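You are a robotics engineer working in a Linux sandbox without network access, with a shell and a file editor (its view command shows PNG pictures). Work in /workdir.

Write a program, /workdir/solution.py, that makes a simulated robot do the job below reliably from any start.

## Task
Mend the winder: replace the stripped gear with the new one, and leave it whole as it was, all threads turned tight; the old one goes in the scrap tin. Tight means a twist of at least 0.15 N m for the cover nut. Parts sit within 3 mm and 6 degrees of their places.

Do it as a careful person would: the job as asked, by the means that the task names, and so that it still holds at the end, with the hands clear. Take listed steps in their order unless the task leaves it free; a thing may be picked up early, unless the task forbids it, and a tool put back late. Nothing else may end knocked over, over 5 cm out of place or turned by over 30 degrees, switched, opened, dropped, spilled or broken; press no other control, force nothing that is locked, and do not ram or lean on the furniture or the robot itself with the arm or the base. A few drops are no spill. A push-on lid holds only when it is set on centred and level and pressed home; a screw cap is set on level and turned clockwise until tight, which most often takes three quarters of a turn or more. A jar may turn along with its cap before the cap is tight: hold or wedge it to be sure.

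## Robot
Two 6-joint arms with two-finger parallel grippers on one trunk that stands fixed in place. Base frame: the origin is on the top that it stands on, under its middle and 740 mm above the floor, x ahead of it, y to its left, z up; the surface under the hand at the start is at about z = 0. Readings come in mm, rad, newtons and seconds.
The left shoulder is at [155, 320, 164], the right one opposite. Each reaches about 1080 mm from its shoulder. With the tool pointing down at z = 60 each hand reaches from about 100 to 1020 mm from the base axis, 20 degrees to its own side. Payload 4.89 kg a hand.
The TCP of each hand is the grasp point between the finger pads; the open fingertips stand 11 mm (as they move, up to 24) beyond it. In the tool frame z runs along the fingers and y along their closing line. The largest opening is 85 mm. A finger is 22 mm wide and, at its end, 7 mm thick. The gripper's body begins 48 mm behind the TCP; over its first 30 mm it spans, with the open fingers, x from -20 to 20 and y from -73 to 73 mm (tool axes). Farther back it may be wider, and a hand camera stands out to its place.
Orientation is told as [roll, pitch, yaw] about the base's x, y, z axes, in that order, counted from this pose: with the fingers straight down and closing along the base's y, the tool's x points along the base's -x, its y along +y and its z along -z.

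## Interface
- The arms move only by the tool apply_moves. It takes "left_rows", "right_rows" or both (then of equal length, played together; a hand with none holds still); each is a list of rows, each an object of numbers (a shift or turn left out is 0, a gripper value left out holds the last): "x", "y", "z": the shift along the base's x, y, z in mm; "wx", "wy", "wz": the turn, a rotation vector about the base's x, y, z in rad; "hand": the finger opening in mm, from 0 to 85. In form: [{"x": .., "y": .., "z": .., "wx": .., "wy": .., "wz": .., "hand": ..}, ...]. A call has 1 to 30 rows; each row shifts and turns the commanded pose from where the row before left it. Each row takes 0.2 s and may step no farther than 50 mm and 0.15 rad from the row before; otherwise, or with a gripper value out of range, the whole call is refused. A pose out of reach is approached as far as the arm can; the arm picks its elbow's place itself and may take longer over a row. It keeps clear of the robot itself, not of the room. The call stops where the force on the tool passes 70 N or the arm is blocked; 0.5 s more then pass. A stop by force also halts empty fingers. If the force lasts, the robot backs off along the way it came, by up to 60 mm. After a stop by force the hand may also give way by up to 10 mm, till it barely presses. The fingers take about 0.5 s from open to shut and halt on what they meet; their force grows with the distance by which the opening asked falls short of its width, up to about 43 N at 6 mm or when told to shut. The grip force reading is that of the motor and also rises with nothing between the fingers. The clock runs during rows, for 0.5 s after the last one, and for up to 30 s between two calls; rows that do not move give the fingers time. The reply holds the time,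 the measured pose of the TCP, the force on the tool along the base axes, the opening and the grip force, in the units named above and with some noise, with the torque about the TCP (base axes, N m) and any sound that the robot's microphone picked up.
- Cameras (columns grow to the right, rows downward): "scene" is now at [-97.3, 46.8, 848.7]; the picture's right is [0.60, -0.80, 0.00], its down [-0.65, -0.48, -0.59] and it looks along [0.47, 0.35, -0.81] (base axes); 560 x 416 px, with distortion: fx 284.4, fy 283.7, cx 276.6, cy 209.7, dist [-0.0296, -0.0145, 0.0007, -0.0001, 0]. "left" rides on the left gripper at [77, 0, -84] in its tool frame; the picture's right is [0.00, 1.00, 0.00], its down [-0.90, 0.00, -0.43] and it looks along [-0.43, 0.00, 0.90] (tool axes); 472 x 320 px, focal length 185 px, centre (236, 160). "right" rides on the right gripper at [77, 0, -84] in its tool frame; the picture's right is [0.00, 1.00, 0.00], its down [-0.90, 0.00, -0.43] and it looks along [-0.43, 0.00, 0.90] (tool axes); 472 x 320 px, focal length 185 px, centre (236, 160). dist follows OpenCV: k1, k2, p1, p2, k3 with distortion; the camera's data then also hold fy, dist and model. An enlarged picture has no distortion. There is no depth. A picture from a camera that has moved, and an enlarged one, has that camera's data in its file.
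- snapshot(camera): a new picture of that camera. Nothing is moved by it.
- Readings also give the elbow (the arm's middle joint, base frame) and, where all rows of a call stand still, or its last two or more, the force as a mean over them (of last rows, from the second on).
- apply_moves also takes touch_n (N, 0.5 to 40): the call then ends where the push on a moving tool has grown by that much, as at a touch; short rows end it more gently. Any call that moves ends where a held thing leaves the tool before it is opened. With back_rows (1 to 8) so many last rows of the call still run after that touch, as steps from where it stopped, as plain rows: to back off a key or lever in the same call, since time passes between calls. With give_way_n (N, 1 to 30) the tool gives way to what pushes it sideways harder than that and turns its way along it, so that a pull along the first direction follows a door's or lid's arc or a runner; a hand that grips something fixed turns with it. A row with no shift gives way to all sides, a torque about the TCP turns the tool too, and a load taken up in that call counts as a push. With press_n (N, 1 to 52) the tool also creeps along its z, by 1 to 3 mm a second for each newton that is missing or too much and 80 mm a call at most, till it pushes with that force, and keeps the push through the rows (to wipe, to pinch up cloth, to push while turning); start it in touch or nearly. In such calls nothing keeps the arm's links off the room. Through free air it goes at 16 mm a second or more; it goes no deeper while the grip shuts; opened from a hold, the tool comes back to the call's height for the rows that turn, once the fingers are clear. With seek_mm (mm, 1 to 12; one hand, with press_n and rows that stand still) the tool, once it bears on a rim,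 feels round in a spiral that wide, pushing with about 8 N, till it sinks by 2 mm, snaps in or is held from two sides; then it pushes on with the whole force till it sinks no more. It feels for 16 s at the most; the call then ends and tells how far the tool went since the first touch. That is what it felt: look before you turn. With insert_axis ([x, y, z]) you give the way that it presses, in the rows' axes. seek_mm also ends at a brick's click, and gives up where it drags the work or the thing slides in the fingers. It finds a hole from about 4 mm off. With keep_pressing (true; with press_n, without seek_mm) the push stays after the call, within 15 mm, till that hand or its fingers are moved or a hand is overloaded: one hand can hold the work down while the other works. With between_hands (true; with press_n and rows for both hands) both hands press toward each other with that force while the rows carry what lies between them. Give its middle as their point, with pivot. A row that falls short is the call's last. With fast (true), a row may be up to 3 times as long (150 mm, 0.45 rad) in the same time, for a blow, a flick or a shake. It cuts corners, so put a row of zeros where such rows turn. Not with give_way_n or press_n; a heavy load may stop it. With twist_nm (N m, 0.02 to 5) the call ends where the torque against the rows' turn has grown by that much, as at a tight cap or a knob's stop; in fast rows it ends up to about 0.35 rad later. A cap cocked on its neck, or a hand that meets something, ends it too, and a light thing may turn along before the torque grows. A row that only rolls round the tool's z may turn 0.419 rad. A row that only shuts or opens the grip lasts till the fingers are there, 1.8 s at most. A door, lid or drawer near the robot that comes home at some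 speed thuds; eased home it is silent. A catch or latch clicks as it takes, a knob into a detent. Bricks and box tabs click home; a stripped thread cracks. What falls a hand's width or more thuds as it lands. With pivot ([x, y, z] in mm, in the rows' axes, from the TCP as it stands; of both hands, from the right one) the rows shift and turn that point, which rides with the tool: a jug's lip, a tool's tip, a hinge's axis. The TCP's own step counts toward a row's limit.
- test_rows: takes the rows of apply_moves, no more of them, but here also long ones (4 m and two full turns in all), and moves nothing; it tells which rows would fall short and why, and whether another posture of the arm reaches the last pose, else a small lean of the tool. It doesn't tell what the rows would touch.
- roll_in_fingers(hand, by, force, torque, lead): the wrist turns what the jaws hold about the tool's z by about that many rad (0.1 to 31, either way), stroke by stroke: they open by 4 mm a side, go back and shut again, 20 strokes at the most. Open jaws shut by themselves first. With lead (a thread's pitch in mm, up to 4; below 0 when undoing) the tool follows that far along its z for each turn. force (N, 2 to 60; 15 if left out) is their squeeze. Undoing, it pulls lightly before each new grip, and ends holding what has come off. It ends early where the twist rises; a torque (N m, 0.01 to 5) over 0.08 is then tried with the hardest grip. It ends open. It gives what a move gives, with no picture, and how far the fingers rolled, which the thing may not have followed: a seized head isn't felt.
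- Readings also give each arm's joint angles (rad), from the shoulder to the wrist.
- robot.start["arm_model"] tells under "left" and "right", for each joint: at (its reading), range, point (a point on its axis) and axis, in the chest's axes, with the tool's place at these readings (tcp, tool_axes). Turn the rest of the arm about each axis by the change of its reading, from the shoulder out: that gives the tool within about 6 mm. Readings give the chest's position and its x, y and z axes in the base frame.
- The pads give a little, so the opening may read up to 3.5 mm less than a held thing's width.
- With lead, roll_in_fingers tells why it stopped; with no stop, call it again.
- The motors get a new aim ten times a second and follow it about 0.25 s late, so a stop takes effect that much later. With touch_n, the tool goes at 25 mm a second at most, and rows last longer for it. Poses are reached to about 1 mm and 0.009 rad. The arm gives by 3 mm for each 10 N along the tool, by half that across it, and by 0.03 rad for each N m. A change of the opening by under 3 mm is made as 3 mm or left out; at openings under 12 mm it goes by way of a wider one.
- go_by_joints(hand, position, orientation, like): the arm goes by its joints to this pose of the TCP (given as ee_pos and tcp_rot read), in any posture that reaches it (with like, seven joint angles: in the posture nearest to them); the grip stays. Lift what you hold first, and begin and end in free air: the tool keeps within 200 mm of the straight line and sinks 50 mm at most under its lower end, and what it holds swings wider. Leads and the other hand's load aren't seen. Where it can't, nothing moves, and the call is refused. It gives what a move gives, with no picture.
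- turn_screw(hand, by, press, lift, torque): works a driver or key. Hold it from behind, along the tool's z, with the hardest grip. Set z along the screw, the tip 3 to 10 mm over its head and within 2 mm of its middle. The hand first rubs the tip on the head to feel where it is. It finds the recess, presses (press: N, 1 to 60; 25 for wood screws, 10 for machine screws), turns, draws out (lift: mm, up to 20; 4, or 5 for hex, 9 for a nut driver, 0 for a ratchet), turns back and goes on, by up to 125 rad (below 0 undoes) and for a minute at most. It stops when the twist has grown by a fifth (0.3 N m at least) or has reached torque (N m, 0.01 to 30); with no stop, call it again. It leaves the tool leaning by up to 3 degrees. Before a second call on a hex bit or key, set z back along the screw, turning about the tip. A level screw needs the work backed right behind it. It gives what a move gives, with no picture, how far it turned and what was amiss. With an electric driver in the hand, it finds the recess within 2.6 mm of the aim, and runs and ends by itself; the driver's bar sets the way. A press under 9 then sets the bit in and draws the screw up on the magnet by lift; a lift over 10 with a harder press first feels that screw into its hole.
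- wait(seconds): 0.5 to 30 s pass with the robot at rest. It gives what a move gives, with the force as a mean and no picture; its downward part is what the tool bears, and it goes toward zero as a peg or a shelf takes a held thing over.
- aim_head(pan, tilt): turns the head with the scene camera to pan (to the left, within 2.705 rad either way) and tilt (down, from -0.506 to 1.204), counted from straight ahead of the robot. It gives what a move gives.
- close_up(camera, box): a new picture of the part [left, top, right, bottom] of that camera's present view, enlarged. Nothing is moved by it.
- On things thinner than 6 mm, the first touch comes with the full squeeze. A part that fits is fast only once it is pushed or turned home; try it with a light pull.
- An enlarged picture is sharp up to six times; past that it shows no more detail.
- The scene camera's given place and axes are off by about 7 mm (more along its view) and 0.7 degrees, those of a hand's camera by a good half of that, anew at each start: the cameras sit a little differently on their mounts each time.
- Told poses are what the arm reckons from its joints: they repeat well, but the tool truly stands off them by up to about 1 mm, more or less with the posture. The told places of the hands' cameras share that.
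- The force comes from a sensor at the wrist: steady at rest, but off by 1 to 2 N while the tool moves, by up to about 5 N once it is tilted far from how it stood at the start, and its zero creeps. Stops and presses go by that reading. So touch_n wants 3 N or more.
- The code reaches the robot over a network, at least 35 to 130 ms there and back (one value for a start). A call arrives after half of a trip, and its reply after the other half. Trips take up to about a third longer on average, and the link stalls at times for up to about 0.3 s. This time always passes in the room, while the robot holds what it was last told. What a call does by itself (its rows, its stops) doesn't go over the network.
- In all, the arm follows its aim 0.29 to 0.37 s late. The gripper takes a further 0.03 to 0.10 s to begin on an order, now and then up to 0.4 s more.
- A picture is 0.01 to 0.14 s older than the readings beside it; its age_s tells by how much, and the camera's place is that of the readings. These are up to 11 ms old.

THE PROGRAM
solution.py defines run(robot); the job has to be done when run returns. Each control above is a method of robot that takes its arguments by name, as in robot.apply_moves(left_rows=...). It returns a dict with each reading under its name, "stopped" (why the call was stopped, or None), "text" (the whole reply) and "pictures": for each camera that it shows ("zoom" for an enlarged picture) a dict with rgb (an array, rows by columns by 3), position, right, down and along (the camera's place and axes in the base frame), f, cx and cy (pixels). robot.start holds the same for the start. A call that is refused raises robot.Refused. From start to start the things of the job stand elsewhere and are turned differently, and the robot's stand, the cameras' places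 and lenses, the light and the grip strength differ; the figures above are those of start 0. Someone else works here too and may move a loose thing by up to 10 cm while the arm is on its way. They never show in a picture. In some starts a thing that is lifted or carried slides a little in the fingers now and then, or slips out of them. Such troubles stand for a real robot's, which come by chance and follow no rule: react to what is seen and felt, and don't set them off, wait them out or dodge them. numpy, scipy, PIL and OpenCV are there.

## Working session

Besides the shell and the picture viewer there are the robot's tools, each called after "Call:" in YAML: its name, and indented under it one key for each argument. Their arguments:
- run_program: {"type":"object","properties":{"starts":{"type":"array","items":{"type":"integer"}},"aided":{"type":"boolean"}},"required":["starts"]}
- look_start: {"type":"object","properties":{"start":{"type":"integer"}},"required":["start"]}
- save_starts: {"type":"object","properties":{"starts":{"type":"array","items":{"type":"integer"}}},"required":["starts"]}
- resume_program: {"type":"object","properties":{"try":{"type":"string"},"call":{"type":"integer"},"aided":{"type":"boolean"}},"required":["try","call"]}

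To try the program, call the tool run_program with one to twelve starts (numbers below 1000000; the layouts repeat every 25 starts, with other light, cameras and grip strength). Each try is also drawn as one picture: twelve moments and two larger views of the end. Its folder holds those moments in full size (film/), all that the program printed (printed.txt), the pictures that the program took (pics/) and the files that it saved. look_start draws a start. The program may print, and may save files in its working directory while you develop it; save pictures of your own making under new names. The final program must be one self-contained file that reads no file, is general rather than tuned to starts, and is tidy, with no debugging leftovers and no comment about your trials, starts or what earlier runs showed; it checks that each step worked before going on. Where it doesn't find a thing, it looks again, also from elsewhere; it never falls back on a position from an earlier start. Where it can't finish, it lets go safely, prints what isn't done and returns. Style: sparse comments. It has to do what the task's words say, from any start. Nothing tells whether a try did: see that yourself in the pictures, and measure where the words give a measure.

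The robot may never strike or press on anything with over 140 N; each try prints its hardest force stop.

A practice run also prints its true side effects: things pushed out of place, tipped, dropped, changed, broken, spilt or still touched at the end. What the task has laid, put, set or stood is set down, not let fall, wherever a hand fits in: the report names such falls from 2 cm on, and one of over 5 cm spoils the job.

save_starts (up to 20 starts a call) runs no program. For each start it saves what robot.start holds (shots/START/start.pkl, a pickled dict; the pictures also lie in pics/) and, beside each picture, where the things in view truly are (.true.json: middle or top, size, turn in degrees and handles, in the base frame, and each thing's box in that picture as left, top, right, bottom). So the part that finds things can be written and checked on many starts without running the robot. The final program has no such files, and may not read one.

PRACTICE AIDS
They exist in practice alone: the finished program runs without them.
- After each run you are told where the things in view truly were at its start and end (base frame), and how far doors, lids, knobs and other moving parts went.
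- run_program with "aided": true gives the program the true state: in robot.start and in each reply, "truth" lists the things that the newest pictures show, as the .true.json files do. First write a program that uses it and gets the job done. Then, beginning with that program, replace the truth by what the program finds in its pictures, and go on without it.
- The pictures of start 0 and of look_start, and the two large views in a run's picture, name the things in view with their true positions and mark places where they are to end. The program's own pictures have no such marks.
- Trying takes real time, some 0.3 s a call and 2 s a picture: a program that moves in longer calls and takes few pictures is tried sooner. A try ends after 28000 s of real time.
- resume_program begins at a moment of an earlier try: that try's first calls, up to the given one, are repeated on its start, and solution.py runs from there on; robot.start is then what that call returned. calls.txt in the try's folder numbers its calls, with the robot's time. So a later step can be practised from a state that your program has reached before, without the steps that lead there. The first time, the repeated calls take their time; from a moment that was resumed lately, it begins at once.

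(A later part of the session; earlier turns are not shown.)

Call:
run_program:
  starts: [27,29,31,33,38,40,42,44,45,46,47,48]
  aided: true

```text
start 27: the program ran to its end; ended at 1027 s after 698 calls; force stops 0; side effects: none; picture: runs/019_start27/film.png
truly, at the start (base frame, mm): crank wheel middle [260.0, 170.0, 46.0], turned -90.0 degrees; spindle pinion middle [260.0, 290.0, 43.0], turned -90.0 degrees; gear middle [387.0, 176.0, 11.0], turned -85.0 degrees; gear cover middle [260.0, 267.0, 55.0], turned -90.0 degrees; cover nut middle [206.0, 250.0, 58.0], turned -90.0 degrees; cover nut middle [314.0, 250.0, 58.0], turned -90.0 degrees; winding core middle [260.0, 290.0, 91.0], turned -90.0 degrees; stripped gear middle [260.0, 250.0, 31.0], turned -90.0 degrees; scrap tin top [355.0, 493.0, 4.0], turned -121.0 degrees; scrap tin middle [355.0, 493.0, 12.0], turned -121.0 degrees; practice yarn middle [640.0, 600.0, 44.0], turned -76.0 degrees; leaflet middle [553.0, 263.0, 133.0], turned -88.0 degrees; ball winder middle [260.0, 235.0, 55.0], turned -90.0 degrees
truly, at the end (base frame, mm): crank wheel middle [259.0, 169.0, 46.0], turned -90.0 degrees; gear middle [258.0, 249.0, 31.0], turned -129.0 degrees; gear cover middle [259.0, 267.0, 55.0], turned -90.0 degrees; cover nut middle [204.0, 249.0, 58.0], turned 46.0 degrees; cover nut middle [312.0, 249.0, 58.0], turned 20.0 degrees; winding core middle [259.0, 289.0, 91.0], turned -57.0 degrees; stripped gear middle [356.0, 490.0, 15.0], turned 126.0 degrees; scrap tin top [355.0, 493.0, 4.0], turned -121.0 degrees; ball winder middle [258.0, 234.0, 55.0], turned -90.0 degrees; leaflet middle [553.0, 263.0, 133.0], turned -88.0 degrees; spares box middle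 [640.0, -320.0, 60.0], turned -93.0 degrees; scrap tin middle [355.0, 493.0, 12.0], turned -121.0 degrees
Setback: the stripped gear left the fingers.
Setback: the new gear left the fingers.
Setback: the nut left the fingers.
Setback: the core left the fingers.
The winder is mended.
t 1027.2 real 4605 tests 148 views 137

start 29: the program ran to its end; ended at 688 s after 427 calls; force stops 0; side effects: none; picture: runs/019_start29/film.png
truly, at the start (base frame, mm): crank wheel middle [310.0, 120.0, 46.0], turned -90.0 degrees; spindle pinion middle [310.0, 240.0, 43.0], turned -90.0 degrees; gear middle [149.0, 106.0, 11.0], turned -179.0 degrees; gear cover middle [310.0, 218.0, 55.0], turned -90.0 degrees; cover nut middle [256.0, 200.0, 58.0], turned -90.0 degrees; cover nut middle [364.0, 200.0, 58.0], turned -90.0 degrees; winding core middle [310.0, 240.0, 91.0], turned -90.0 degrees; stripped gear middle [310.0, 200.0, 31.0], turned -90.0 degrees; scrap tin top [228.0, 450.0, 4.0], turned -91.0 degrees; leaflet middle [628.0, 141.0, 133.0], turned -84.0 degrees; ball winder middle [310.0, 185.0, 55.0], turned -90.0 degrees; scrap tin middle [228.0, 450.0, 12.0], turned -91.0 degrees; practice yarn middle [690.0, 550.0, 44.0], turned -76.0 degrees
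truly, at the end (base frame, mm): crank wheel middle [310.0, 121.0, 46.0], turned -90.0 degrees; gear middle [310.0, 200.0, 31.0], turned -179.0 degrees; gear cover middle [310.0, 218.0, 54.0], turned -90.0 degrees; cover nut middle [256.0, 201.0, 58.0], turned 61.0 degrees; cover nut middle [364.0, 200.0, 58.0], turned 175.0 degrees; winding core middle [310.0, 241.0, 91.0], turned -90.0 degrees; stripped gear middle [237.0, 450.0, 15.0], turned 0.0 degrees; scrap tin top [228.0, 450.0, 4.0], turned -91.0 degrees; ball winder middle [310.0, 186.0, 55.0], turned -90.0 degrees; scrap tin middle [228.0, 450.0, 12.0], turned -91.0 degrees; leaflet middle [628.0, 141.0, 133.0], turned -84.0 degrees; spares box middle [690.0, -370.0, 60.0], turned -93.0 degrees
Setback: the nut left the fingers.
Setback: the cover left the fingers.
Setback: the cover left the fingers.
The winder is mended.
t 688.2 real 3323 tests 58 views 98

start 31: the program ran to its end; ended at 900 s after 553 calls; force stops 0; side effects: none; picture: runs/019_start31/film.png
truly, at the start (base frame, mm): crank wheel middle [310.0, 120.0, 46.0], turned -90.0 degrees; spindle pinion middle [310.0, 240.0, 43.0], turned -90.0 degrees; gear middle [117.0, 106.0, 11.0], turned 65.0 degrees; gear cover middle [310.0, 217.0, 55.0], turned -90.0 degrees; cover nut middle [256.0, 200.0, 58.0], turned -90.0 degrees; cover nut middle [364.0, 200.0, 58.0], turned -90.0 degrees; winding core middle [310.0, 240.0, 91.0], turned -90.0 degrees; stripped gear middle [310.0, 200.0, 31.0], turned -90.0 degrees; scrap tin top [255.0, 501.0, 4.0], turned -85.0 degrees; leaflet middle [606.0, 177.0, 133.0], turned -82.0 degrees; ball winder middle [310.0, 185.0, 55.0], turned -90.0 degrees; practice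 yarn middle [690.0, 550.0, 44.0], turned -76.0 degrees; spares box middle [690.0, 740.0, 60.0], turned -86.0 degrees; scrap tin middle [255.0, 501.0, 12.0], turned -85.0 degrees
truly, at the end (base frame, mm): crank wheel middle [310.0, 120.0, 46.0], turned -90.0 degrees; gear middle [310.0, 200.0, 31.0], turned 64.0 degrees; gear cover middle [311.0, 218.0, 54.0], turned -90.0 degrees; cover nut middle [256.0, 200.0, 58.0], turned 92.0 degrees; cover nut middle [364.0, 200.0, 58.0], turned 143.0 degrees; winding core middle [310.0, 240.0, 91.0], turned 41.0 degrees; stripped gear middle [265.0, 503.0, 15.0], turned 0.0 degrees; scrap tin top [255.0, 501.0, 4.0], turned -85.0 degrees; ball winder middle [310.0, 186.0, 55.0], turned -90.0 degrees; leaflet middle [606.0, 177.0, 133.0], turned -82.0 degrees; scrap tin middle [255.0, 501.0, 12.0], turned -85.0 degrees; spares box middle [690.0, -370.0, 60.0], turned -93.0 degrees
Setback: the core left the fingers.
Setback: the fingers met something over the core.
Setback: the fingers met something over the core.
Setback: the fingers met something over the core.
Setback: the fingers met something over the core.
Setback: the cover left the fingers.
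Setback: the nut left the fingers.
The winder is mended.
t 899.5 real 3940 tests 94 views 128

start 33: the program ran to its end; ended at 579 s after 354 calls; force stops 0; side effects: winder worn was dropped, not set down; picture: runs/019_start33/film.png
truly, at the start (base frame, mm): crank wheel middle [310.0, 170.0, 46.0], turned -90.0 degrees; gear middle [277.0, 18.0, 11.0], turned -109.0 degrees; gear cover middle [310.0, 267.0, 55.0], turned -90.0 degrees; cover nut middle [256.0, 250.0, 58.0], turned -90.0 degrees; cover nut middle [364.0, 250.0, 58.0], turned -90.0 degrees; winding core middle [310.0, 290.0, 91.0], turned -90.0 degrees; stripped gear middle [310.0, 250.0, 31.0], turned -90.0 degrees; scrap tin top [274.0, 520.0, 4.0], turned -80.0 degrees; practice yarn middle [690.0, 600.0, 44.0], turned -76.0 degrees; spares box middle [690.0, 790.0, 60.0], turned -86.0 degrees; leaflet middle [575.0, 261.0, 133.0], turned -70.0 degrees; ball winder middle [310.0, 235.0, 55.0], turned -90.0 degrees; scrap tin middle [274.0, 520.0, 12.0], turned -80.0 degrees
truly, at the end (base frame, mm): crank wheel middle [310.0, 170.0, 46.0], turned -90.0 degrees; spindle pinion middle [310.0, 290.0, 43.0], turned -90.0 degrees; gear middle [277.0, 18.0, 11.0], turned -109.0 degrees; gear cover middle [430.0, -13.0, 12.0], turned -90.0 degrees; cover nut middle [189.0, 30.0, 10.0], turned 57.0 degrees; cover nut middle [433.0, 154.0, 10.0], turned 69.0 degrees; winding core middle [149.0, 130.0, 39.0], turned -90.0 degrees; stripped gear middle [266.0, 313.0, 29.0], turned -124.0 degrees; scrap tin top [274.0, 520.0, 4.0], turned -80.0 degrees; ball winder middle [310.0, 235.0, 55.0], turned -90.0 degrees; scrap tin middle [274.0, 520.0, 12.0], turned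 -80.0 degrees; leaflet middle [575.0, 261.0, 133.0], turned -70.0 degrees; spares box middle [690.0, -320.0, 60.0], turned -93.0 degrees
Setback: the nut left the fingers.
Setback: the stripped gear left the fingers.
Setback: the fingers did not get the stripped gear.
Setback: the fingers did not get the stripped gear.
Setback: the fingers did not get the stripped gear.
Setback: the fingers did not get the stripped gear.
Setback: the fingers did not get the stripped gear.
Setback: the fingers did not get the stripped gear.
Setback: the fingers did not get the stripped gear.
Stopped, because the fingers did not get the stripped gear. Not done: put the old gear in the tin; fit the new gear; put the cover on; tighten the first nut; tighten the second nut; push the core on; check the winder.
t 579.1 real 2330 tests 74 views 84

start 38: the program ran to its end; ended at 919 s after 615 calls; force stops 0; side effects: none; picture: runs/019_start38/film.png
truly, at the start (base frame, mm): crank wheel middle [310.0, 120.0, 46.0], turned -90.0 degrees; spindle pinion middle [310.0, 240.0, 43.0], turned -90.0 degrees; gear middle [241.0, -91.0, 11.0], turned 15.0 degrees; gear cover middle [310.0, 217.0, 55.0], turned -90.0 degrees; cover nut middle [256.0, 200.0, 58.0], turned -90.0 degrees; cover nut middle [364.0, 200.0, 58.0], turned -90.0 degrees; winding core middle [310.0, 240.0, 91.0], turned -90.0 degrees; stripped gear middle [310.0, 200.0, 31.0], turned -90.0 degrees; scrap tin top [250.0, 402.0, 4.0], turned -98.0 degrees; leaflet middle [580.0, 189.0, 133.0], turned -75.0 degrees; ball winder middle [310.0, 185.0, 55.0], turned -90.0 degrees; practice yarn middle [690.0, 550.0, 44.0], turned -76.0 degrees; spares box middle [690.0, 740.0, 60.0], turned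 -86.0 degrees
truly, at the end (base frame, mm): crank wheel middle [309.0, 121.0, 46.0], turned -90.0 degrees; gear middle [309.0, 201.0, 31.0], turned 17.0 degrees; gear cover middle [310.0, 219.0, 55.0], turned -90.0 degrees; cover nut middle [255.0, 201.0, 58.0], turned 19.0 degrees; cover nut middle [363.0, 201.0, 58.0], turned -31.0 degrees; winding core middle [309.0, 242.0, 91.0], turned 104.0 degrees; stripped gear middle [261.0, 400.0, 15.0], turned 0.0 degrees; scrap tin top [250.0, 402.0, 4.0], turned -98.0 degrees; ball winder middle [309.0, 187.0, 55.0], turned -90.0 degrees; scrap tin middle [250.0, 402.0, 12.0], turned -98.0 degrees; leaflet middle [580.0, 189.0, 133.0], turned -75.0 degrees; spares box middle [690.0, -370.0, 60.0], turned -93.0 degrees
Setback: the core left the fingers.
Setback: 94.3 is not a number from 0 to 85.
Setback: the nut is stuck.
Setback: the nut left the fingers.
Setback: the cover left the fingers.
Setback: the new gear left the fingers.
The winder is mended.
t 919.0 real 4086 tests 113 views 130

start 40: the program ran to its end; ended at 799 s after 543 calls; force stops 0; side effects: none; picture: runs/019_start40/film.png
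truly, at the start (base frame, mm): crank wheel middle [310.0, 120.0, 46.0], turned -90.0 degrees; spindle pinion middle [310.0, 240.0, 43.0], turned -90.0 degrees; gear middle [429.0, 72.0, 11.0], turned -74.0 degrees; gear cover middle [310.0, 217.0, 55.0], turned -90.0 degrees; cover nut middle [256.0, 200.0, 58.0], turned -90.0 degrees; cover nut middle [364.0, 200.0, 58.0], turned -90.0 degrees; winding core middle [310.0, 240.0, 91.0], turned -90.0 degrees; stripped gear middle [310.0, 200.0, 31.0], turned -90.0 degrees; scrap tin top [293.0, 491.0, 4.0], turned -54.0 degrees; practice yarn middle [690.0, 550.0, 44.0], turned -76.0 degrees; scrap tin middle [293.0, 491.0, 12.0], turned -54.0 degrees; ball winder middle [310.0, 185.0, 55.0], turned -90.0 degrees; leaflet middle [581.0, 263.0, 133.0], turned -90.0 degrees; spares box middle [690.0, 740.0, 60.0], turned -86.0 degrees
truly, at the end (base frame, mm): crank wheel middle [310.0, 120.0, 46.0], turned -90.0 degrees; gear middle [309.0, 200.0, 31.0], turned -102.0 degrees; gear cover middle [309.0, 218.0, 54.0], turned -90.0 degrees; cover nut middle [255.0, 200.0, 58.0], turned -149.0 degrees; cover nut middle [363.0, 200.0, 58.0], turned 68.0 degrees; winding core middle [310.0, 240.0, 91.0], turned 25.0 degrees; stripped gear middle [300.0, 492.0, 15.0], turned 0.0 degrees; scrap tin top [293.0, 491.0, 4.0], turned -54.0 degrees; ball winder middle [309.0, 185.0, 55.0], turned -90.0 degrees; leaflet middle [581.0, 263.0, 133.0], turned -90.0 degrees; scrap tin middle [293.0, 491.0, 12.0], turned -54.0 degrees; spares box middle [690.0, -370.0, 60.0], turned -93.0 degrees
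Setback: the core left the fingers.
Setback: the nut left the fingers.
Setback: the new gear left the fingers.
Setback: the cover left the fingers.
The winder is mended.
t 798.9 real 3640 tests 108 views 118

start 42: the program ran to its end; ended at 788 s after 510 calls; force stops 0; side effects: none; picture: runs/019_start42/film.png
truly, at the start (base frame, mm): crank wheel middle [310.0, 120.0, 46.0], turned -90.0 degrees; spindle pinion middle [310.0, 240.0, 43.0], turned -90.0 degrees; gear middle [439.0, 154.0, 11.0], turned -75.0 degrees; gear cover middle [310.0, 217.0, 55.0], turned -90.0 degrees; cover nut middle [256.0, 200.0, 58.0], turned -90.0 degrees; cover nut middle [364.0, 200.0, 58.0], turned -90.0 degrees; winding core middle [310.0, 240.0, 91.0], turned -90.0 degrees; stripped gear middle [310.0, 200.0, 31.0], turned -90.0 degrees; scrap tin top [381.0, 460.0, 4.0], turned -60.0 degrees; scrap tin middle [381.0, 460.0, 12.0], turned -60.0 degrees; leaflet middle [615.0, 115.0, 133.0], turned -84.0 degrees; ball winder middle [310.0, 185.0, 55.0], turned -90.0 degrees; practice yarn middle [690.0, 550.0, 44.0], turned -76.0 degrees
truly, at the end (base frame, mm): crank wheel middle [309.0, 120.0, 46.0], turned -90.0 degrees; gear middle [309.0, 201.0, 31.0], turned 1.0 degrees; gear cover middle [308.0, 218.0, 54.0], turned -90.0 degrees; cover nut middle [255.0, 200.0, 58.0], turned 15.0 degrees; cover nut middle [363.0, 201.0, 58.0], turned -162.0 degrees; winding core middle [309.0, 240.0, 91.0], turned -90.0 degrees; stripped gear middle [380.0, 460.0, 15.0], turned -45.0 degrees; scrap tin top [381.0, 460.0, 4.0], turned -60.0 degrees; ball winder middle [309.0, 186.0, 55.0], turned -90.0 degrees; scrap tin middle [381.0,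 460.0, 12.0], turned -60.0 degrees; leaflet middle [615.0, 115.0, 133.0], turned -84.0 degrees; spares box middle [690.0, -370.0, 60.0], turned -93.0 degrees
Setback: the core left the fingers.
Setback: the nut left the fingers.
Setback: the new gear left the fingers.
The winder is mended.
t 788.2 real 3704 tests 74 views 112

start 44: the program ran to its end; ended at 849 s after 579 calls; force stops 0; side effects: none; picture: runs/019_start44/film.png
truly, at the start (base frame, mm): crank wheel middle [310.0, 120.0, 46.0], turned -90.0 degrees; gear middle [116.0, -29.0, 11.0], turned -169.0 degrees; gear cover middle [310.0, 217.0, 55.0], turned -90.0 degrees; cover nut middle [256.0, 200.0, 58.0], turned -90.0 degrees; cover nut middle [364.0, 200.0, 58.0], turned -90.0 degrees; winding core middle [310.0, 240.0, 91.0], turned -90.0 degrees; stripped gear middle [310.0, 200.0, 31.0], turned -90.0 degrees; scrap tin top [242.0, 415.0, 4.0], turned -93.0 degrees; practice yarn middle [690.0, 550.0, 44.0], turned -76.0 degrees; spares box middle [690.0, 740.0, 60.0], turned -86.0 degrees; ball winder middle [310.0, 185.0, 55.0], turned -90.0 degrees; leaflet middle [575.0, 253.0, 133.0], turned -100.0 degrees
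truly, at the end (base frame, mm): crank wheel middle [310.0, 120.0, 46.0], turned -90.0 degrees; gear middle [311.0, 200.0, 31.0], turned 164.0 degrees; gear cover middle [311.0, 217.0, 55.0], turned -90.0 degrees; cover nut middle [256.0, 200.0, 58.0], turned 1.0 degrees; cover nut middle [364.0, 200.0, 58.0], turned 58.0 degrees; winding core middle [310.0, 240.0, 91.0], turned 75.0 degrees; stripped gear middle [252.0, 413.0, 15.0], turned 0.0 degrees; scrap tin top [242.0, 415.0, 4.0], turned -93.0 degrees; ball winder middle [310.0, 185.0, 55.0], turned -90.0 degrees; leaflet middle [575.0, 253.0, 133.0], turned -100.0 degrees; scrap tin middle [242.0, 415.0, 12.0], turned -93.0 degrees; spares box middle [690.0, -370.0, 60.0], turned -93.0 degrees
Setback: the nut left the fingers.
Setback: the cover left the fingers.
Setback: the new gear left the fingers.
Setback: the core left the fingers.
Setback: 94.4 is not a number from 0 to 85.
The winder is mended.
t 848.8 real 3836 tests 108 views 118

start 45: the program ran to its end; ended at 878 s after 592 calls; force stops 0; side effects: winder base was pushed out of place; picture: runs/019_start45/film.png
truly, at the start (base frame, mm): crank wheel middle [310.0, 120.0, 46.0], turned -90.0 degrees; spindle pinion middle [310.0, 240.0, 43.0], turned -90.0 degrees; gear middle [253.0, -64.0, 11.0], turned 119.0 degrees; gear cover middle [310.0, 217.0, 55.0], turned -90.0 degrees; cover nut middle [256.0, 200.0, 58.0], turned -90.0 degrees; cover nut middle [364.0, 200.0, 58.0], turned -90.0 degrees; winding core middle [310.0, 240.0, 91.0], turned -90.0 degrees; stripped gear middle [310.0, 200.0, 31.0], turned -90.0 degrees; scrap tin top [400.0, 496.0, 4.0], turned -75.0 degrees; scrap tin middle [400.0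, 496.0, 12.0], turned -75.0 degrees; ball winder middle [310.0, 185.0, 55.0], turned -90.0 degrees; leaflet middle [630.0, 223.0, 133.0], turned -98.0 degrees; practice yarn middle [690.0, 550.0, 44.0], turned -76.0 degrees; spares box middle [690.0, 740.0, 60.0], turned -86.0 degrees
truly, at the end (base frame, mm): crank wheel middle [345.0, 144.0, 46.0], turned -120.0 degrees; spindle pinion middle [406.0, 247.0, 43.0], turned -118.0 degrees; gear middle [386.0, 213.0, 31.0], turned 88.0 degrees; gear cover middle [395.0, 227.0, 55.0], turned -121.0 degrees; cover nut middle [339.0, 240.0, 58.0], turned 8.0 degrees; cover nut middle [432.0, 185.0, 58.0], turned -48.0 degrees; winding core middle [401.0, -76.0, 39.0], turned 168.0 degrees; ball winder middle [378.0, 200.0, 55.0], turned -121.0 degrees; leaflet middle [630.0, 223.0, 133.0], turned -98.0 degrees; spares box middle [690.0, -370.0, 60.0], turned -93.0 degrees
Setback: the core left the fingers.
Setback: the nut left the fingers.
Setback: the cover left the fingers.
Setback: the new gear left the fingers.
Setback: the left arm did not get where it was sent.
Setback: the left arm did not get where it was sent.
Setback: the left arm did not get where it was sent.
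Setback: the left arm did not get where it was sent.
Setback: the left arm did not get where it was sent.
Setback: the left arm did not get where it was sent.
Setback: the left arm did not get where it was sent.
Setback: the left arm did not get where it was sent.
Stopped, because the left arm did not get where it was sent. Not done: push the core on; check the winder.
t 878.1 real 3965 tests 128 views 119

start 46: the program ran to its end; ended at 870 s after 599 calls; force stops 0; side effects: none; picture: runs/019_start46/film.png
truly, at the start (base frame, mm): crank wheel middle [310.0, 70.0, 46.0], turned -90.0 degrees; spindle pinion middle [310.0, 190.0, 43.0], turned -90.0 degrees; gear middle [105.0, 27.0, 11.0], turned 99.0 degrees; gear cover middle [310.0, 167.0, 55.0], turned -90.0 degrees; cover nut middle [256.0, 150.0, 58.0], turned -90.0 degrees; cover nut middle [364.0, 150.0, 58.0], turned -90.0 degrees; winding core middle [310.0, 190.0, 91.0], turned -90.0 degrees; stripped gear middle [310.0, 150.0, 31.0], turned -90.0 degrees; scrap tin top [292.0, 409.0, 4.0], turned -113.0 degrees; scrap tin middle [292.0, 409.0, 12.0], turned -113.0 degrees; ball winder middle [310.0, 135.0, 55.0], turned -90.0 degrees; leaflet middle [576.0, 190.0, 133.0], turned -76.0 degrees; practice yarn middle [690.0, 500.0, 44.0], turned -76.0 degrees; spares box middle [690.0, 690.0, 60.0], turned -86.0 degrees
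truly, at the end (base frame, mm): crank wheel middle [310.0, 70.0, 46.0], turned -90.0 degrees; gear middle [311.0, 150.0, 31.0], turned -158.0 degrees; gear cover middle [311.0, 167.0, 54.0], turned -91.0 degrees; cover nut middle [257.0, 151.0, 58.0], turned 9.0 degrees; cover nut middle [365.0, 150.0, 58.0], turned 49.0 degrees; winding core middle [311.0, 191.0, 91.0], turned -95.0 degrees; stripped gear middle [303.0, 407.0, 15.0], turned -148.0 degrees; scrap tin top [292.0, 409.0, 4.0], turned -113.0 degrees; ball winder middle [311.0, 136.0, 55.0], turned -90.0 degrees; leaflet middle [576.0, 190.0, 133.0], turned -76.0 degrees; scrap tin middle [292.0, 409.0, 12.0], turned -113.0 degrees; spares box middle [690.0, -420.0, 60.0], turned -93.0 degrees
Setback: the core left the fingers.
Setback: the core is stuck.
Setback: the core is stuck.
Setback: the core is stuck.
Setback: the core is stuck.
Setback: the core is stuck.
Setback: the cover left the fingers.
Setback: the stripped gear left the fingers.
The winder is mended.
t 869.7 real 3772 tests 93 views 131

start 47: the program ran to its end; ended at 970 s after 642 calls; force stops 0; side effects: none; picture: runs/019_start47/film.png
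truly, at the start (base frame, mm): crank wheel middle [310.0, 120.0, 46.0], turned -90.0 degrees; spindle pinion middle [310.0, 240.0, 43.0], turned -90.0 degrees; gear middle [457.0, 154.0, 11.0], turned -12.0 degrees; gear cover middle [310.0, 217.0, 55.0], turned -90.0 degrees; cover nut middle [256.0, 200.0, 58.0], turned -90.0 degrees; cover nut middle [364.0, 200.0, 58.0], turned -90.0 degrees; winding core middle [310.0, 240.0, 91.0], turned -90.0 degrees; stripped gear middle [310.0, 200.0, 31.0], turned -90.0 degrees; scrap tin top [275.0, 458.0, 4.0], turned -86.0 degrees; scrap tin middle [275.0, 458.0, 12.0], turned -86.0 degrees; leaflet middle [627.0, 81.0, 133.0], turned -93.0 degrees; ball winder middle [310.0, 185.0, 55.0], turned -90.0 degrees; practice yarn middle [690.0, 550.0, 44.0], turned -76.0 degrees
truly, at the end (base frame, mm): crank wheel middle [309.0, 120.0, 46.0], turned -90.0 degrees; gear middle [309.0, 199.0, 31.0], turned 60.0 degrees; gear cover middle [309.0, 217.0, 54.0], turned -90.0 degrees; cover nut middle [255.0, 200.0, 58.0], turned 20.0 degrees; cover nut middle [363.0, 200.0, 58.0], turned 140.0 degrees; winding core middle [309.0, 240.0, 91.0], turned -72.0 degrees; stripped gear middle [283.0, 458.0, 15.0], turned -70.0 degrees; scrap tin top [275.0, 458.0, 4.0], turned -86.0 degrees; ball winder middle [309.0, 185.0, 55.0], turned -90.0 degrees; scrap tin middle [275.0, 458.0, 12.0], turned -86.0 degrees; spares box middle [690.0, -370.0, 60.0], turned -93.0 degrees; leaflet middle [627.0, 81.0, 133.0], turned -93.0 degrees
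Setback: the core left the fingers.
Setback: the nut left the fingers.
Setback: the cover left the fingers.
Setback: the stripped gear left the fingers.
The winder is mended.
t 969.6 real 4102 tests 124 views 144

start 48: the program ran to its end; ended at 206 s after 124 calls; force stops 0; side effects: none; picture: runs/019_start48/film.png
truly, at the start (base frame, mm): crank wheel middle [310.0, 170.0, 46.0], turned -90.0 degrees; gear middle [176.0, 161.0, 11.0], turned -150.0 degrees; gear cover middle [310.0, 267.0, 55.0], turned -90.0 degrees; cover nut middle [256.0, 250.0, 58.0], turned -90.0 degrees; cover nut middle [364.0, 250.0, 58.0], turned -90.0 degrees; winding core middle [310.0, 290.0, 91.0], turned -90.0 degrees; stripped gear middle [310.0, 250.0, 31.0], turned -90.0 degrees; scrap tin top [388.0, 562.0, 4.0], turned -79.0 degrees; leaflet middle [628.0, 195.0, 133.0], turned -96.0 degrees; practice yarn middle [690.0, 600.0, 44.0], turned -76.0 degrees; scrap tin middle [388.0, 562.0, 12.0], turned -79.0 degrees; spares box middle [690.0, 790.0, 60.0], turned -86.0 degrees; ball winder middle [310.0, 235.0, 55.0], turned -90.0 degrees
truly, at the end (base frame, mm): crank wheel middle [310.0, 170.0, 46.0], turned -90.0 degrees; spindle pinion middle [310.0, 290.0, 43.0], turned -90.0 degrees; gear middle [176.0, 161.0, 11.0], turned -150.0 degrees; gear cover middle [310.0, 267.0, 55.0], turned -90.0 degrees; cover nut middle [256.0, 250.0, 58.0], turned -90.0 degrees; cover nut middle [396.0, 241.0, 13.0], turned 103.0 degrees; winding core middle [451.0, 410.0, 39.0], turned -90.0 degrees; stripped gear middle [310.0, 250.0, 31.0], turned -90.0 degrees; scrap tin top [388.0, 562.0, 4.0], turned -79.0 degrees; leaflet middle [628.0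, 195.0, 133.0], turned -96.0 degrees; ball winder middle [310.0, 235.0, 55.0], turned -90.0 degrees; spares box middle [690.0, -320.0, 60.0], turned -93.0 degrees
Setback: the nut left the fingers.
Setback: the fingers cannot get at the nut.
Setback: the fingers cannot get at the nut.
Setback: the fingers cannot get at the nut.
Setback: the fingers cannot get at the nut.
Setback: the fingers cannot get at the nut.
Setback: the fingers cannot get at the nut.
Setback: the fingers cannot get at the nut.
Stopped, because the fingers cannot get at the nut. Not done: take the first nut off; take the second nut off; take the cover off; put the old gear in the tin; fit the new gear; put the cover on; tighten the first nut; tighten the second nut; push the core on; check the winder.
t 206.4 real 896 tests 17 views 25
```

```bash
cd /workdir; ls; ls dev; wc -l dev/p*.py
```

```text
all_truth.txt
dev
dev_bak_016
dev_bak_018
pics
runs
shots
solution.py
start0
build.py
dims.py
dv.py
e1.py
e2.py
e3.py
e4.py
e5.py
e6.py
e7.py
e8.py
ed.py
lib0.py
lib1.py
lv.py
mo.pkl
mo2.pkl
mont.py
p1.py
p2.py
p3.py
p4.py
p5.py
pm.py
sol.py
t1.py
t10.py
t11.py
t12.py
t13.py
t14.py
t15.py
t16.py
t17.py
t18.py
t19.py
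t2.py
t20.py
t21.py
t3.py
t4.py
t5.py
t6.py
t7.py
t8.py
t9.py
tail.py
tail_drop.py
v2.py
vcore.py
  362 dev/p1.py
  204 dev/p2.py
  201 dev/p3.py
  299 dev/p4.py
  522 dev/p5.py
   14 dev/pm.py
 1602 total
```

```bash
cd /workdir; cat dev/p3.py
```

```text
# The arms; a hand's frame is upright when its fingers point down, with the camera on its -x side

FLIP = pose(axes=DOWN)
STILL = {"z": 0.0}


class Snag(Exception):
    """A step did not work out."""


class Missing(Snag):
    """A part was looked for everywhere in vain."""


def raised(frame, by):
    return pose(frame[:3, 3] + UP * by, frame[:3, :3])


def lean_of(frame):
    axis = np.cross(UP, frame[:3, 2])
    return axis * tilt_of(frame) / max(np.linalg.norm(axis), 1e-9)


def wrapped(angle):
    return (angle + math.pi) % (2 * math.pi) - math.pi


def apart(a, b):
    return np.linalg.norm(a[:3, 3] - b[:3, 3])


def row(a, b):
    spin = Rotation.from_matrix(b[:3, :3] @ a[:3, :3].T).as_rotvec()
    return dict(zip(("x", "y", "z", "wx", "wy", "wz"), map(float, np.r_[b[:3, 3] - a[:3, 3], spin])))


def rows_along(frames):
    return [row(a, b) for a, b in zip(frames, frames[1:])]


WRIST_RADIUS = 48.0
HAND_BODY = [drum(42, -150, -75), drum(50, -290, -150), brick((30, 98), (-23, 23), (-125, -74))]


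@functools.lru_cache(maxsize=None)
def hand_points(gap):
    return np.vstack([skin(finger_blocks(gap), 7.0), skin(HAND_BODY, 13.0)]) @ DOWN


@functools.lru_cache(maxsize=None)
def hand_faces(gap):
    return [np.unique(ConvexHull(block @ DOWN).equations.round(4), axis=0) for block in finger_blocks(gap) + HAND_BODY]


def outside_hand(points, gap):
    """How far at least the points (in the hand's frame) lie outside the hand; below 0 if one is within."""
    return min((points @ faces[:, :3].T + faces[:, 3]).max(1).min(initial=99) for faces in hand_faces(gap))


class Arm:
    def __init__(self, robot, side):
        self.robot, self.side, self.reply = robot, side, robot.start
        model = robot.start["arm_model"][side]
        self.foot = np.add(robot.start["chest position"], model["point"][0])[:2]
        self.offset = np.dot(np.subtract(model["tcp"], model["point"][0]), model["axis"][1])
        self.wrist_limit = model["range"][-1][1] - 0.12
        self.aim, self.load = self.frame, None

    def read(self, key):
        return np.array(self.reply[f"{self.side}_{key}"], float)

    @property
    def frame(self):
        return pose(self.read("ee_pos"), Rotation.from_euler("xyz", self.read("tcp_rot")).as_matrix())

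    @property
    def gap(self):
        return float(self.read("finger_gap"))

    @property
    def wrist(self):
        return self.read("joint angles")[-1]

    def wrist_axes(self, frame):
        """The top of the wrist at this pose, and the directions of its two links."""
        top = put(frame, UP * 242)
        x, y = top[:2] - self.foot
        swing = math.atan2(y, x) - math.asin(np.clip(self.offset / math.hypot(x, y), -1, 1))
        across = np.array([-math.sin(swing), math.cos(swing), 0.0])
        inward = np.cross(frame[:3, 2], across)
        return top, inward / np.linalg.norm(inward), -np.sign(self.offset) * across

    def wrist_line(self, frame):
        top, inward, across = self.wrist_axes(frame)
        return top + np.outer((25, 50, 75, 100, 100, 100, 100, 100), inward) + np.outer((0, 0, 0, -10, 30, 65, 100, 135), across)

    def wrist_at(self, frame):
        """The wrist's reading at this pose, give or take whole turns."""
        def angle(at):
            x, y, _ = self.wrist_axes(at)[1] @ at[:3, :3]
            return math.atan2(y, -x)
        return wrapped(self.wrist + angle(frame) - angle(self.frame))

    def between(self, a, b, step=48.0, angle=0.145):
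        """Poses after a up to b, turning the way round that the wrist allows."""
        spin = wrapped(yaw_of(b) - yaw_of(a))
        spin += 2 * math.pi * round((self.wrist_at(b) - self.wrist_at(a) - spin) / (2 * math.pi))
        lean, bend = lean_of(a), lean_of(b) - lean_of(a)
        n = max(1, math.ceil(apart(a, b) / step), math.ceil((abs(spin) + np.linalg.norm(bend)) / angle))
        return [pose(a[:3, 3] + t * (b - a)[:3, 3], turn(lean + t * bend) @ turn(UP * (yaw_of(a) + t * spin)))
                for t in np.arange(1, n + 1) / n]

    def path(self, stops, step=48.0, angle=0.145):
        frames = [self.aim]
        for stop in stops:
            if not np.allclose(stop, frames[-1], atol=1e-4):
                frames += self.between(frames[-1], stop, step, angle)
        return frames

    def can_reach(self, stops):
        rows = rows_along(self.path(stops, 150.0, 0.6))
        if any(abs(self.wrist_at(stop)) > self.wrist_limit + 0.04 for stop in stops) or len(rows) > 30:
            return False
        try:
            return "every row is in reach" in self.robot.test_rows(**{self.side + "_rows": rows or [STILL]})["text"]
        except self.robot.Refused:
            return False

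    def play(self, rows, free=True, **options):
        """Plays rows; tells whether they were stopped. `free` says that the hand touches nothing fixed."""
        for start in range(0, len(rows), 30):
            chunk = rows[start:start + 30]
            if self.follow(self.robot.apply_moves(**{self.side + "_rows": chunk}, **options), chunk, free):
                return True
        return False

    def follow(self, reply, rows, free):
        """Keeps track of the commanded pose, which the rows count from."""
        self.reply = reply
        for r in rows:
            shift, spin = [r.get(k, 0) for k in "xyz"], [r.get(k, 0) for k in ("wx", "wy", "wz")]
            self.aim = pose(self.aim[:3, 3] + shift, turn(spin) @ self.aim[:3, :3])
        error = np.array(list(row(self.aim, self.frame).values()))
        astray = free and (np.linalg.norm(error[:3]) > 3 or np.linalg.norm(error[3:]) > 0.03)
        share = 1.0 if reply["stopped"] or astray else 0.5 if free else 0.0
        self.aim = pose(self.aim[:3, 3] + share * error[:3], turn(share * error[3:]) @ self.aim[:3, :3])
        if self.load and (self.gap < 7 or "left the tool" in (reply["stopped"] or "")):
            part, self.load = self.load, None
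            part.place(part.frame)
            part.lost = True
            raise Snag(f"the {part.name} left the fingers")
        return bool(reply["stopped"])

    def move(self, stops, opening=None, step=48.0):
        rows = rows_along(self.path(stops, min(step, 28.0) if self.load else step)) + [STILL]
        if opening is not None:
            rows[0] = dict(rows[0], hand=opening)
        if self.play(rows) or apart(self.frame, stops[-1]) > 6:
            raise Snag(f"the {self.side} arm did not get where it was sent")

    def relax(self):
        """Takes the push off whatever the hand bears on."""
        self.play([row(self.aim, self.frame), STILL], free=False)

    def lift(self, by, step=25.0):
        self.move([raised(self.aim, by)], step=step)

    def settle(self, goal, within=0.9):
        """Takes up what is left of the way by the measured pose."""
        for _ in range(3):
            error = row(self.frame, goal)
            askew = np.linalg.norm([error[k] for k in ("wx", "wy", "wz")])
            if apart(self.frame, goal) > 8 or askew > 0.1:
                self.move([goal], step=25.0)
            elif askew > 0.014:
                self.play([error, STILL])
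            elif math.hypot(error["x"], error["y"]) > within or abs(error["z"]) > 2:
                self.play([{k: error[k] for k in "xyz"}, STILL])
            else:
                return

    def feel(self, rise, force=4.0, free=True):
        """Goes straight up or down till it meets something; tells whether it did."""
        n = math.ceil(abs(rise) / 4)
        return self.play([{"z": rise / n}] * n, free, touch_n=force)

    def push(self, force, steps, step):
        """Pushes down by steps, giving way sideways, up to this force; tells whether something snapped in."""
        for _ in range(steps):
            fx, fy, fz = self.read("force")
            if fz > force or "snap" in self.reply["text"]:
                break
            self.play([{"x": 0.12 * fx, "y": 0.12 * fy, "z": -step}, STILL], free=False)
        snapped = "snap" in self.reply["text"]
        self.relax()
        return snapped

    def grip(self, opening):
        self.play([{"hand": opening}], free=False)
```

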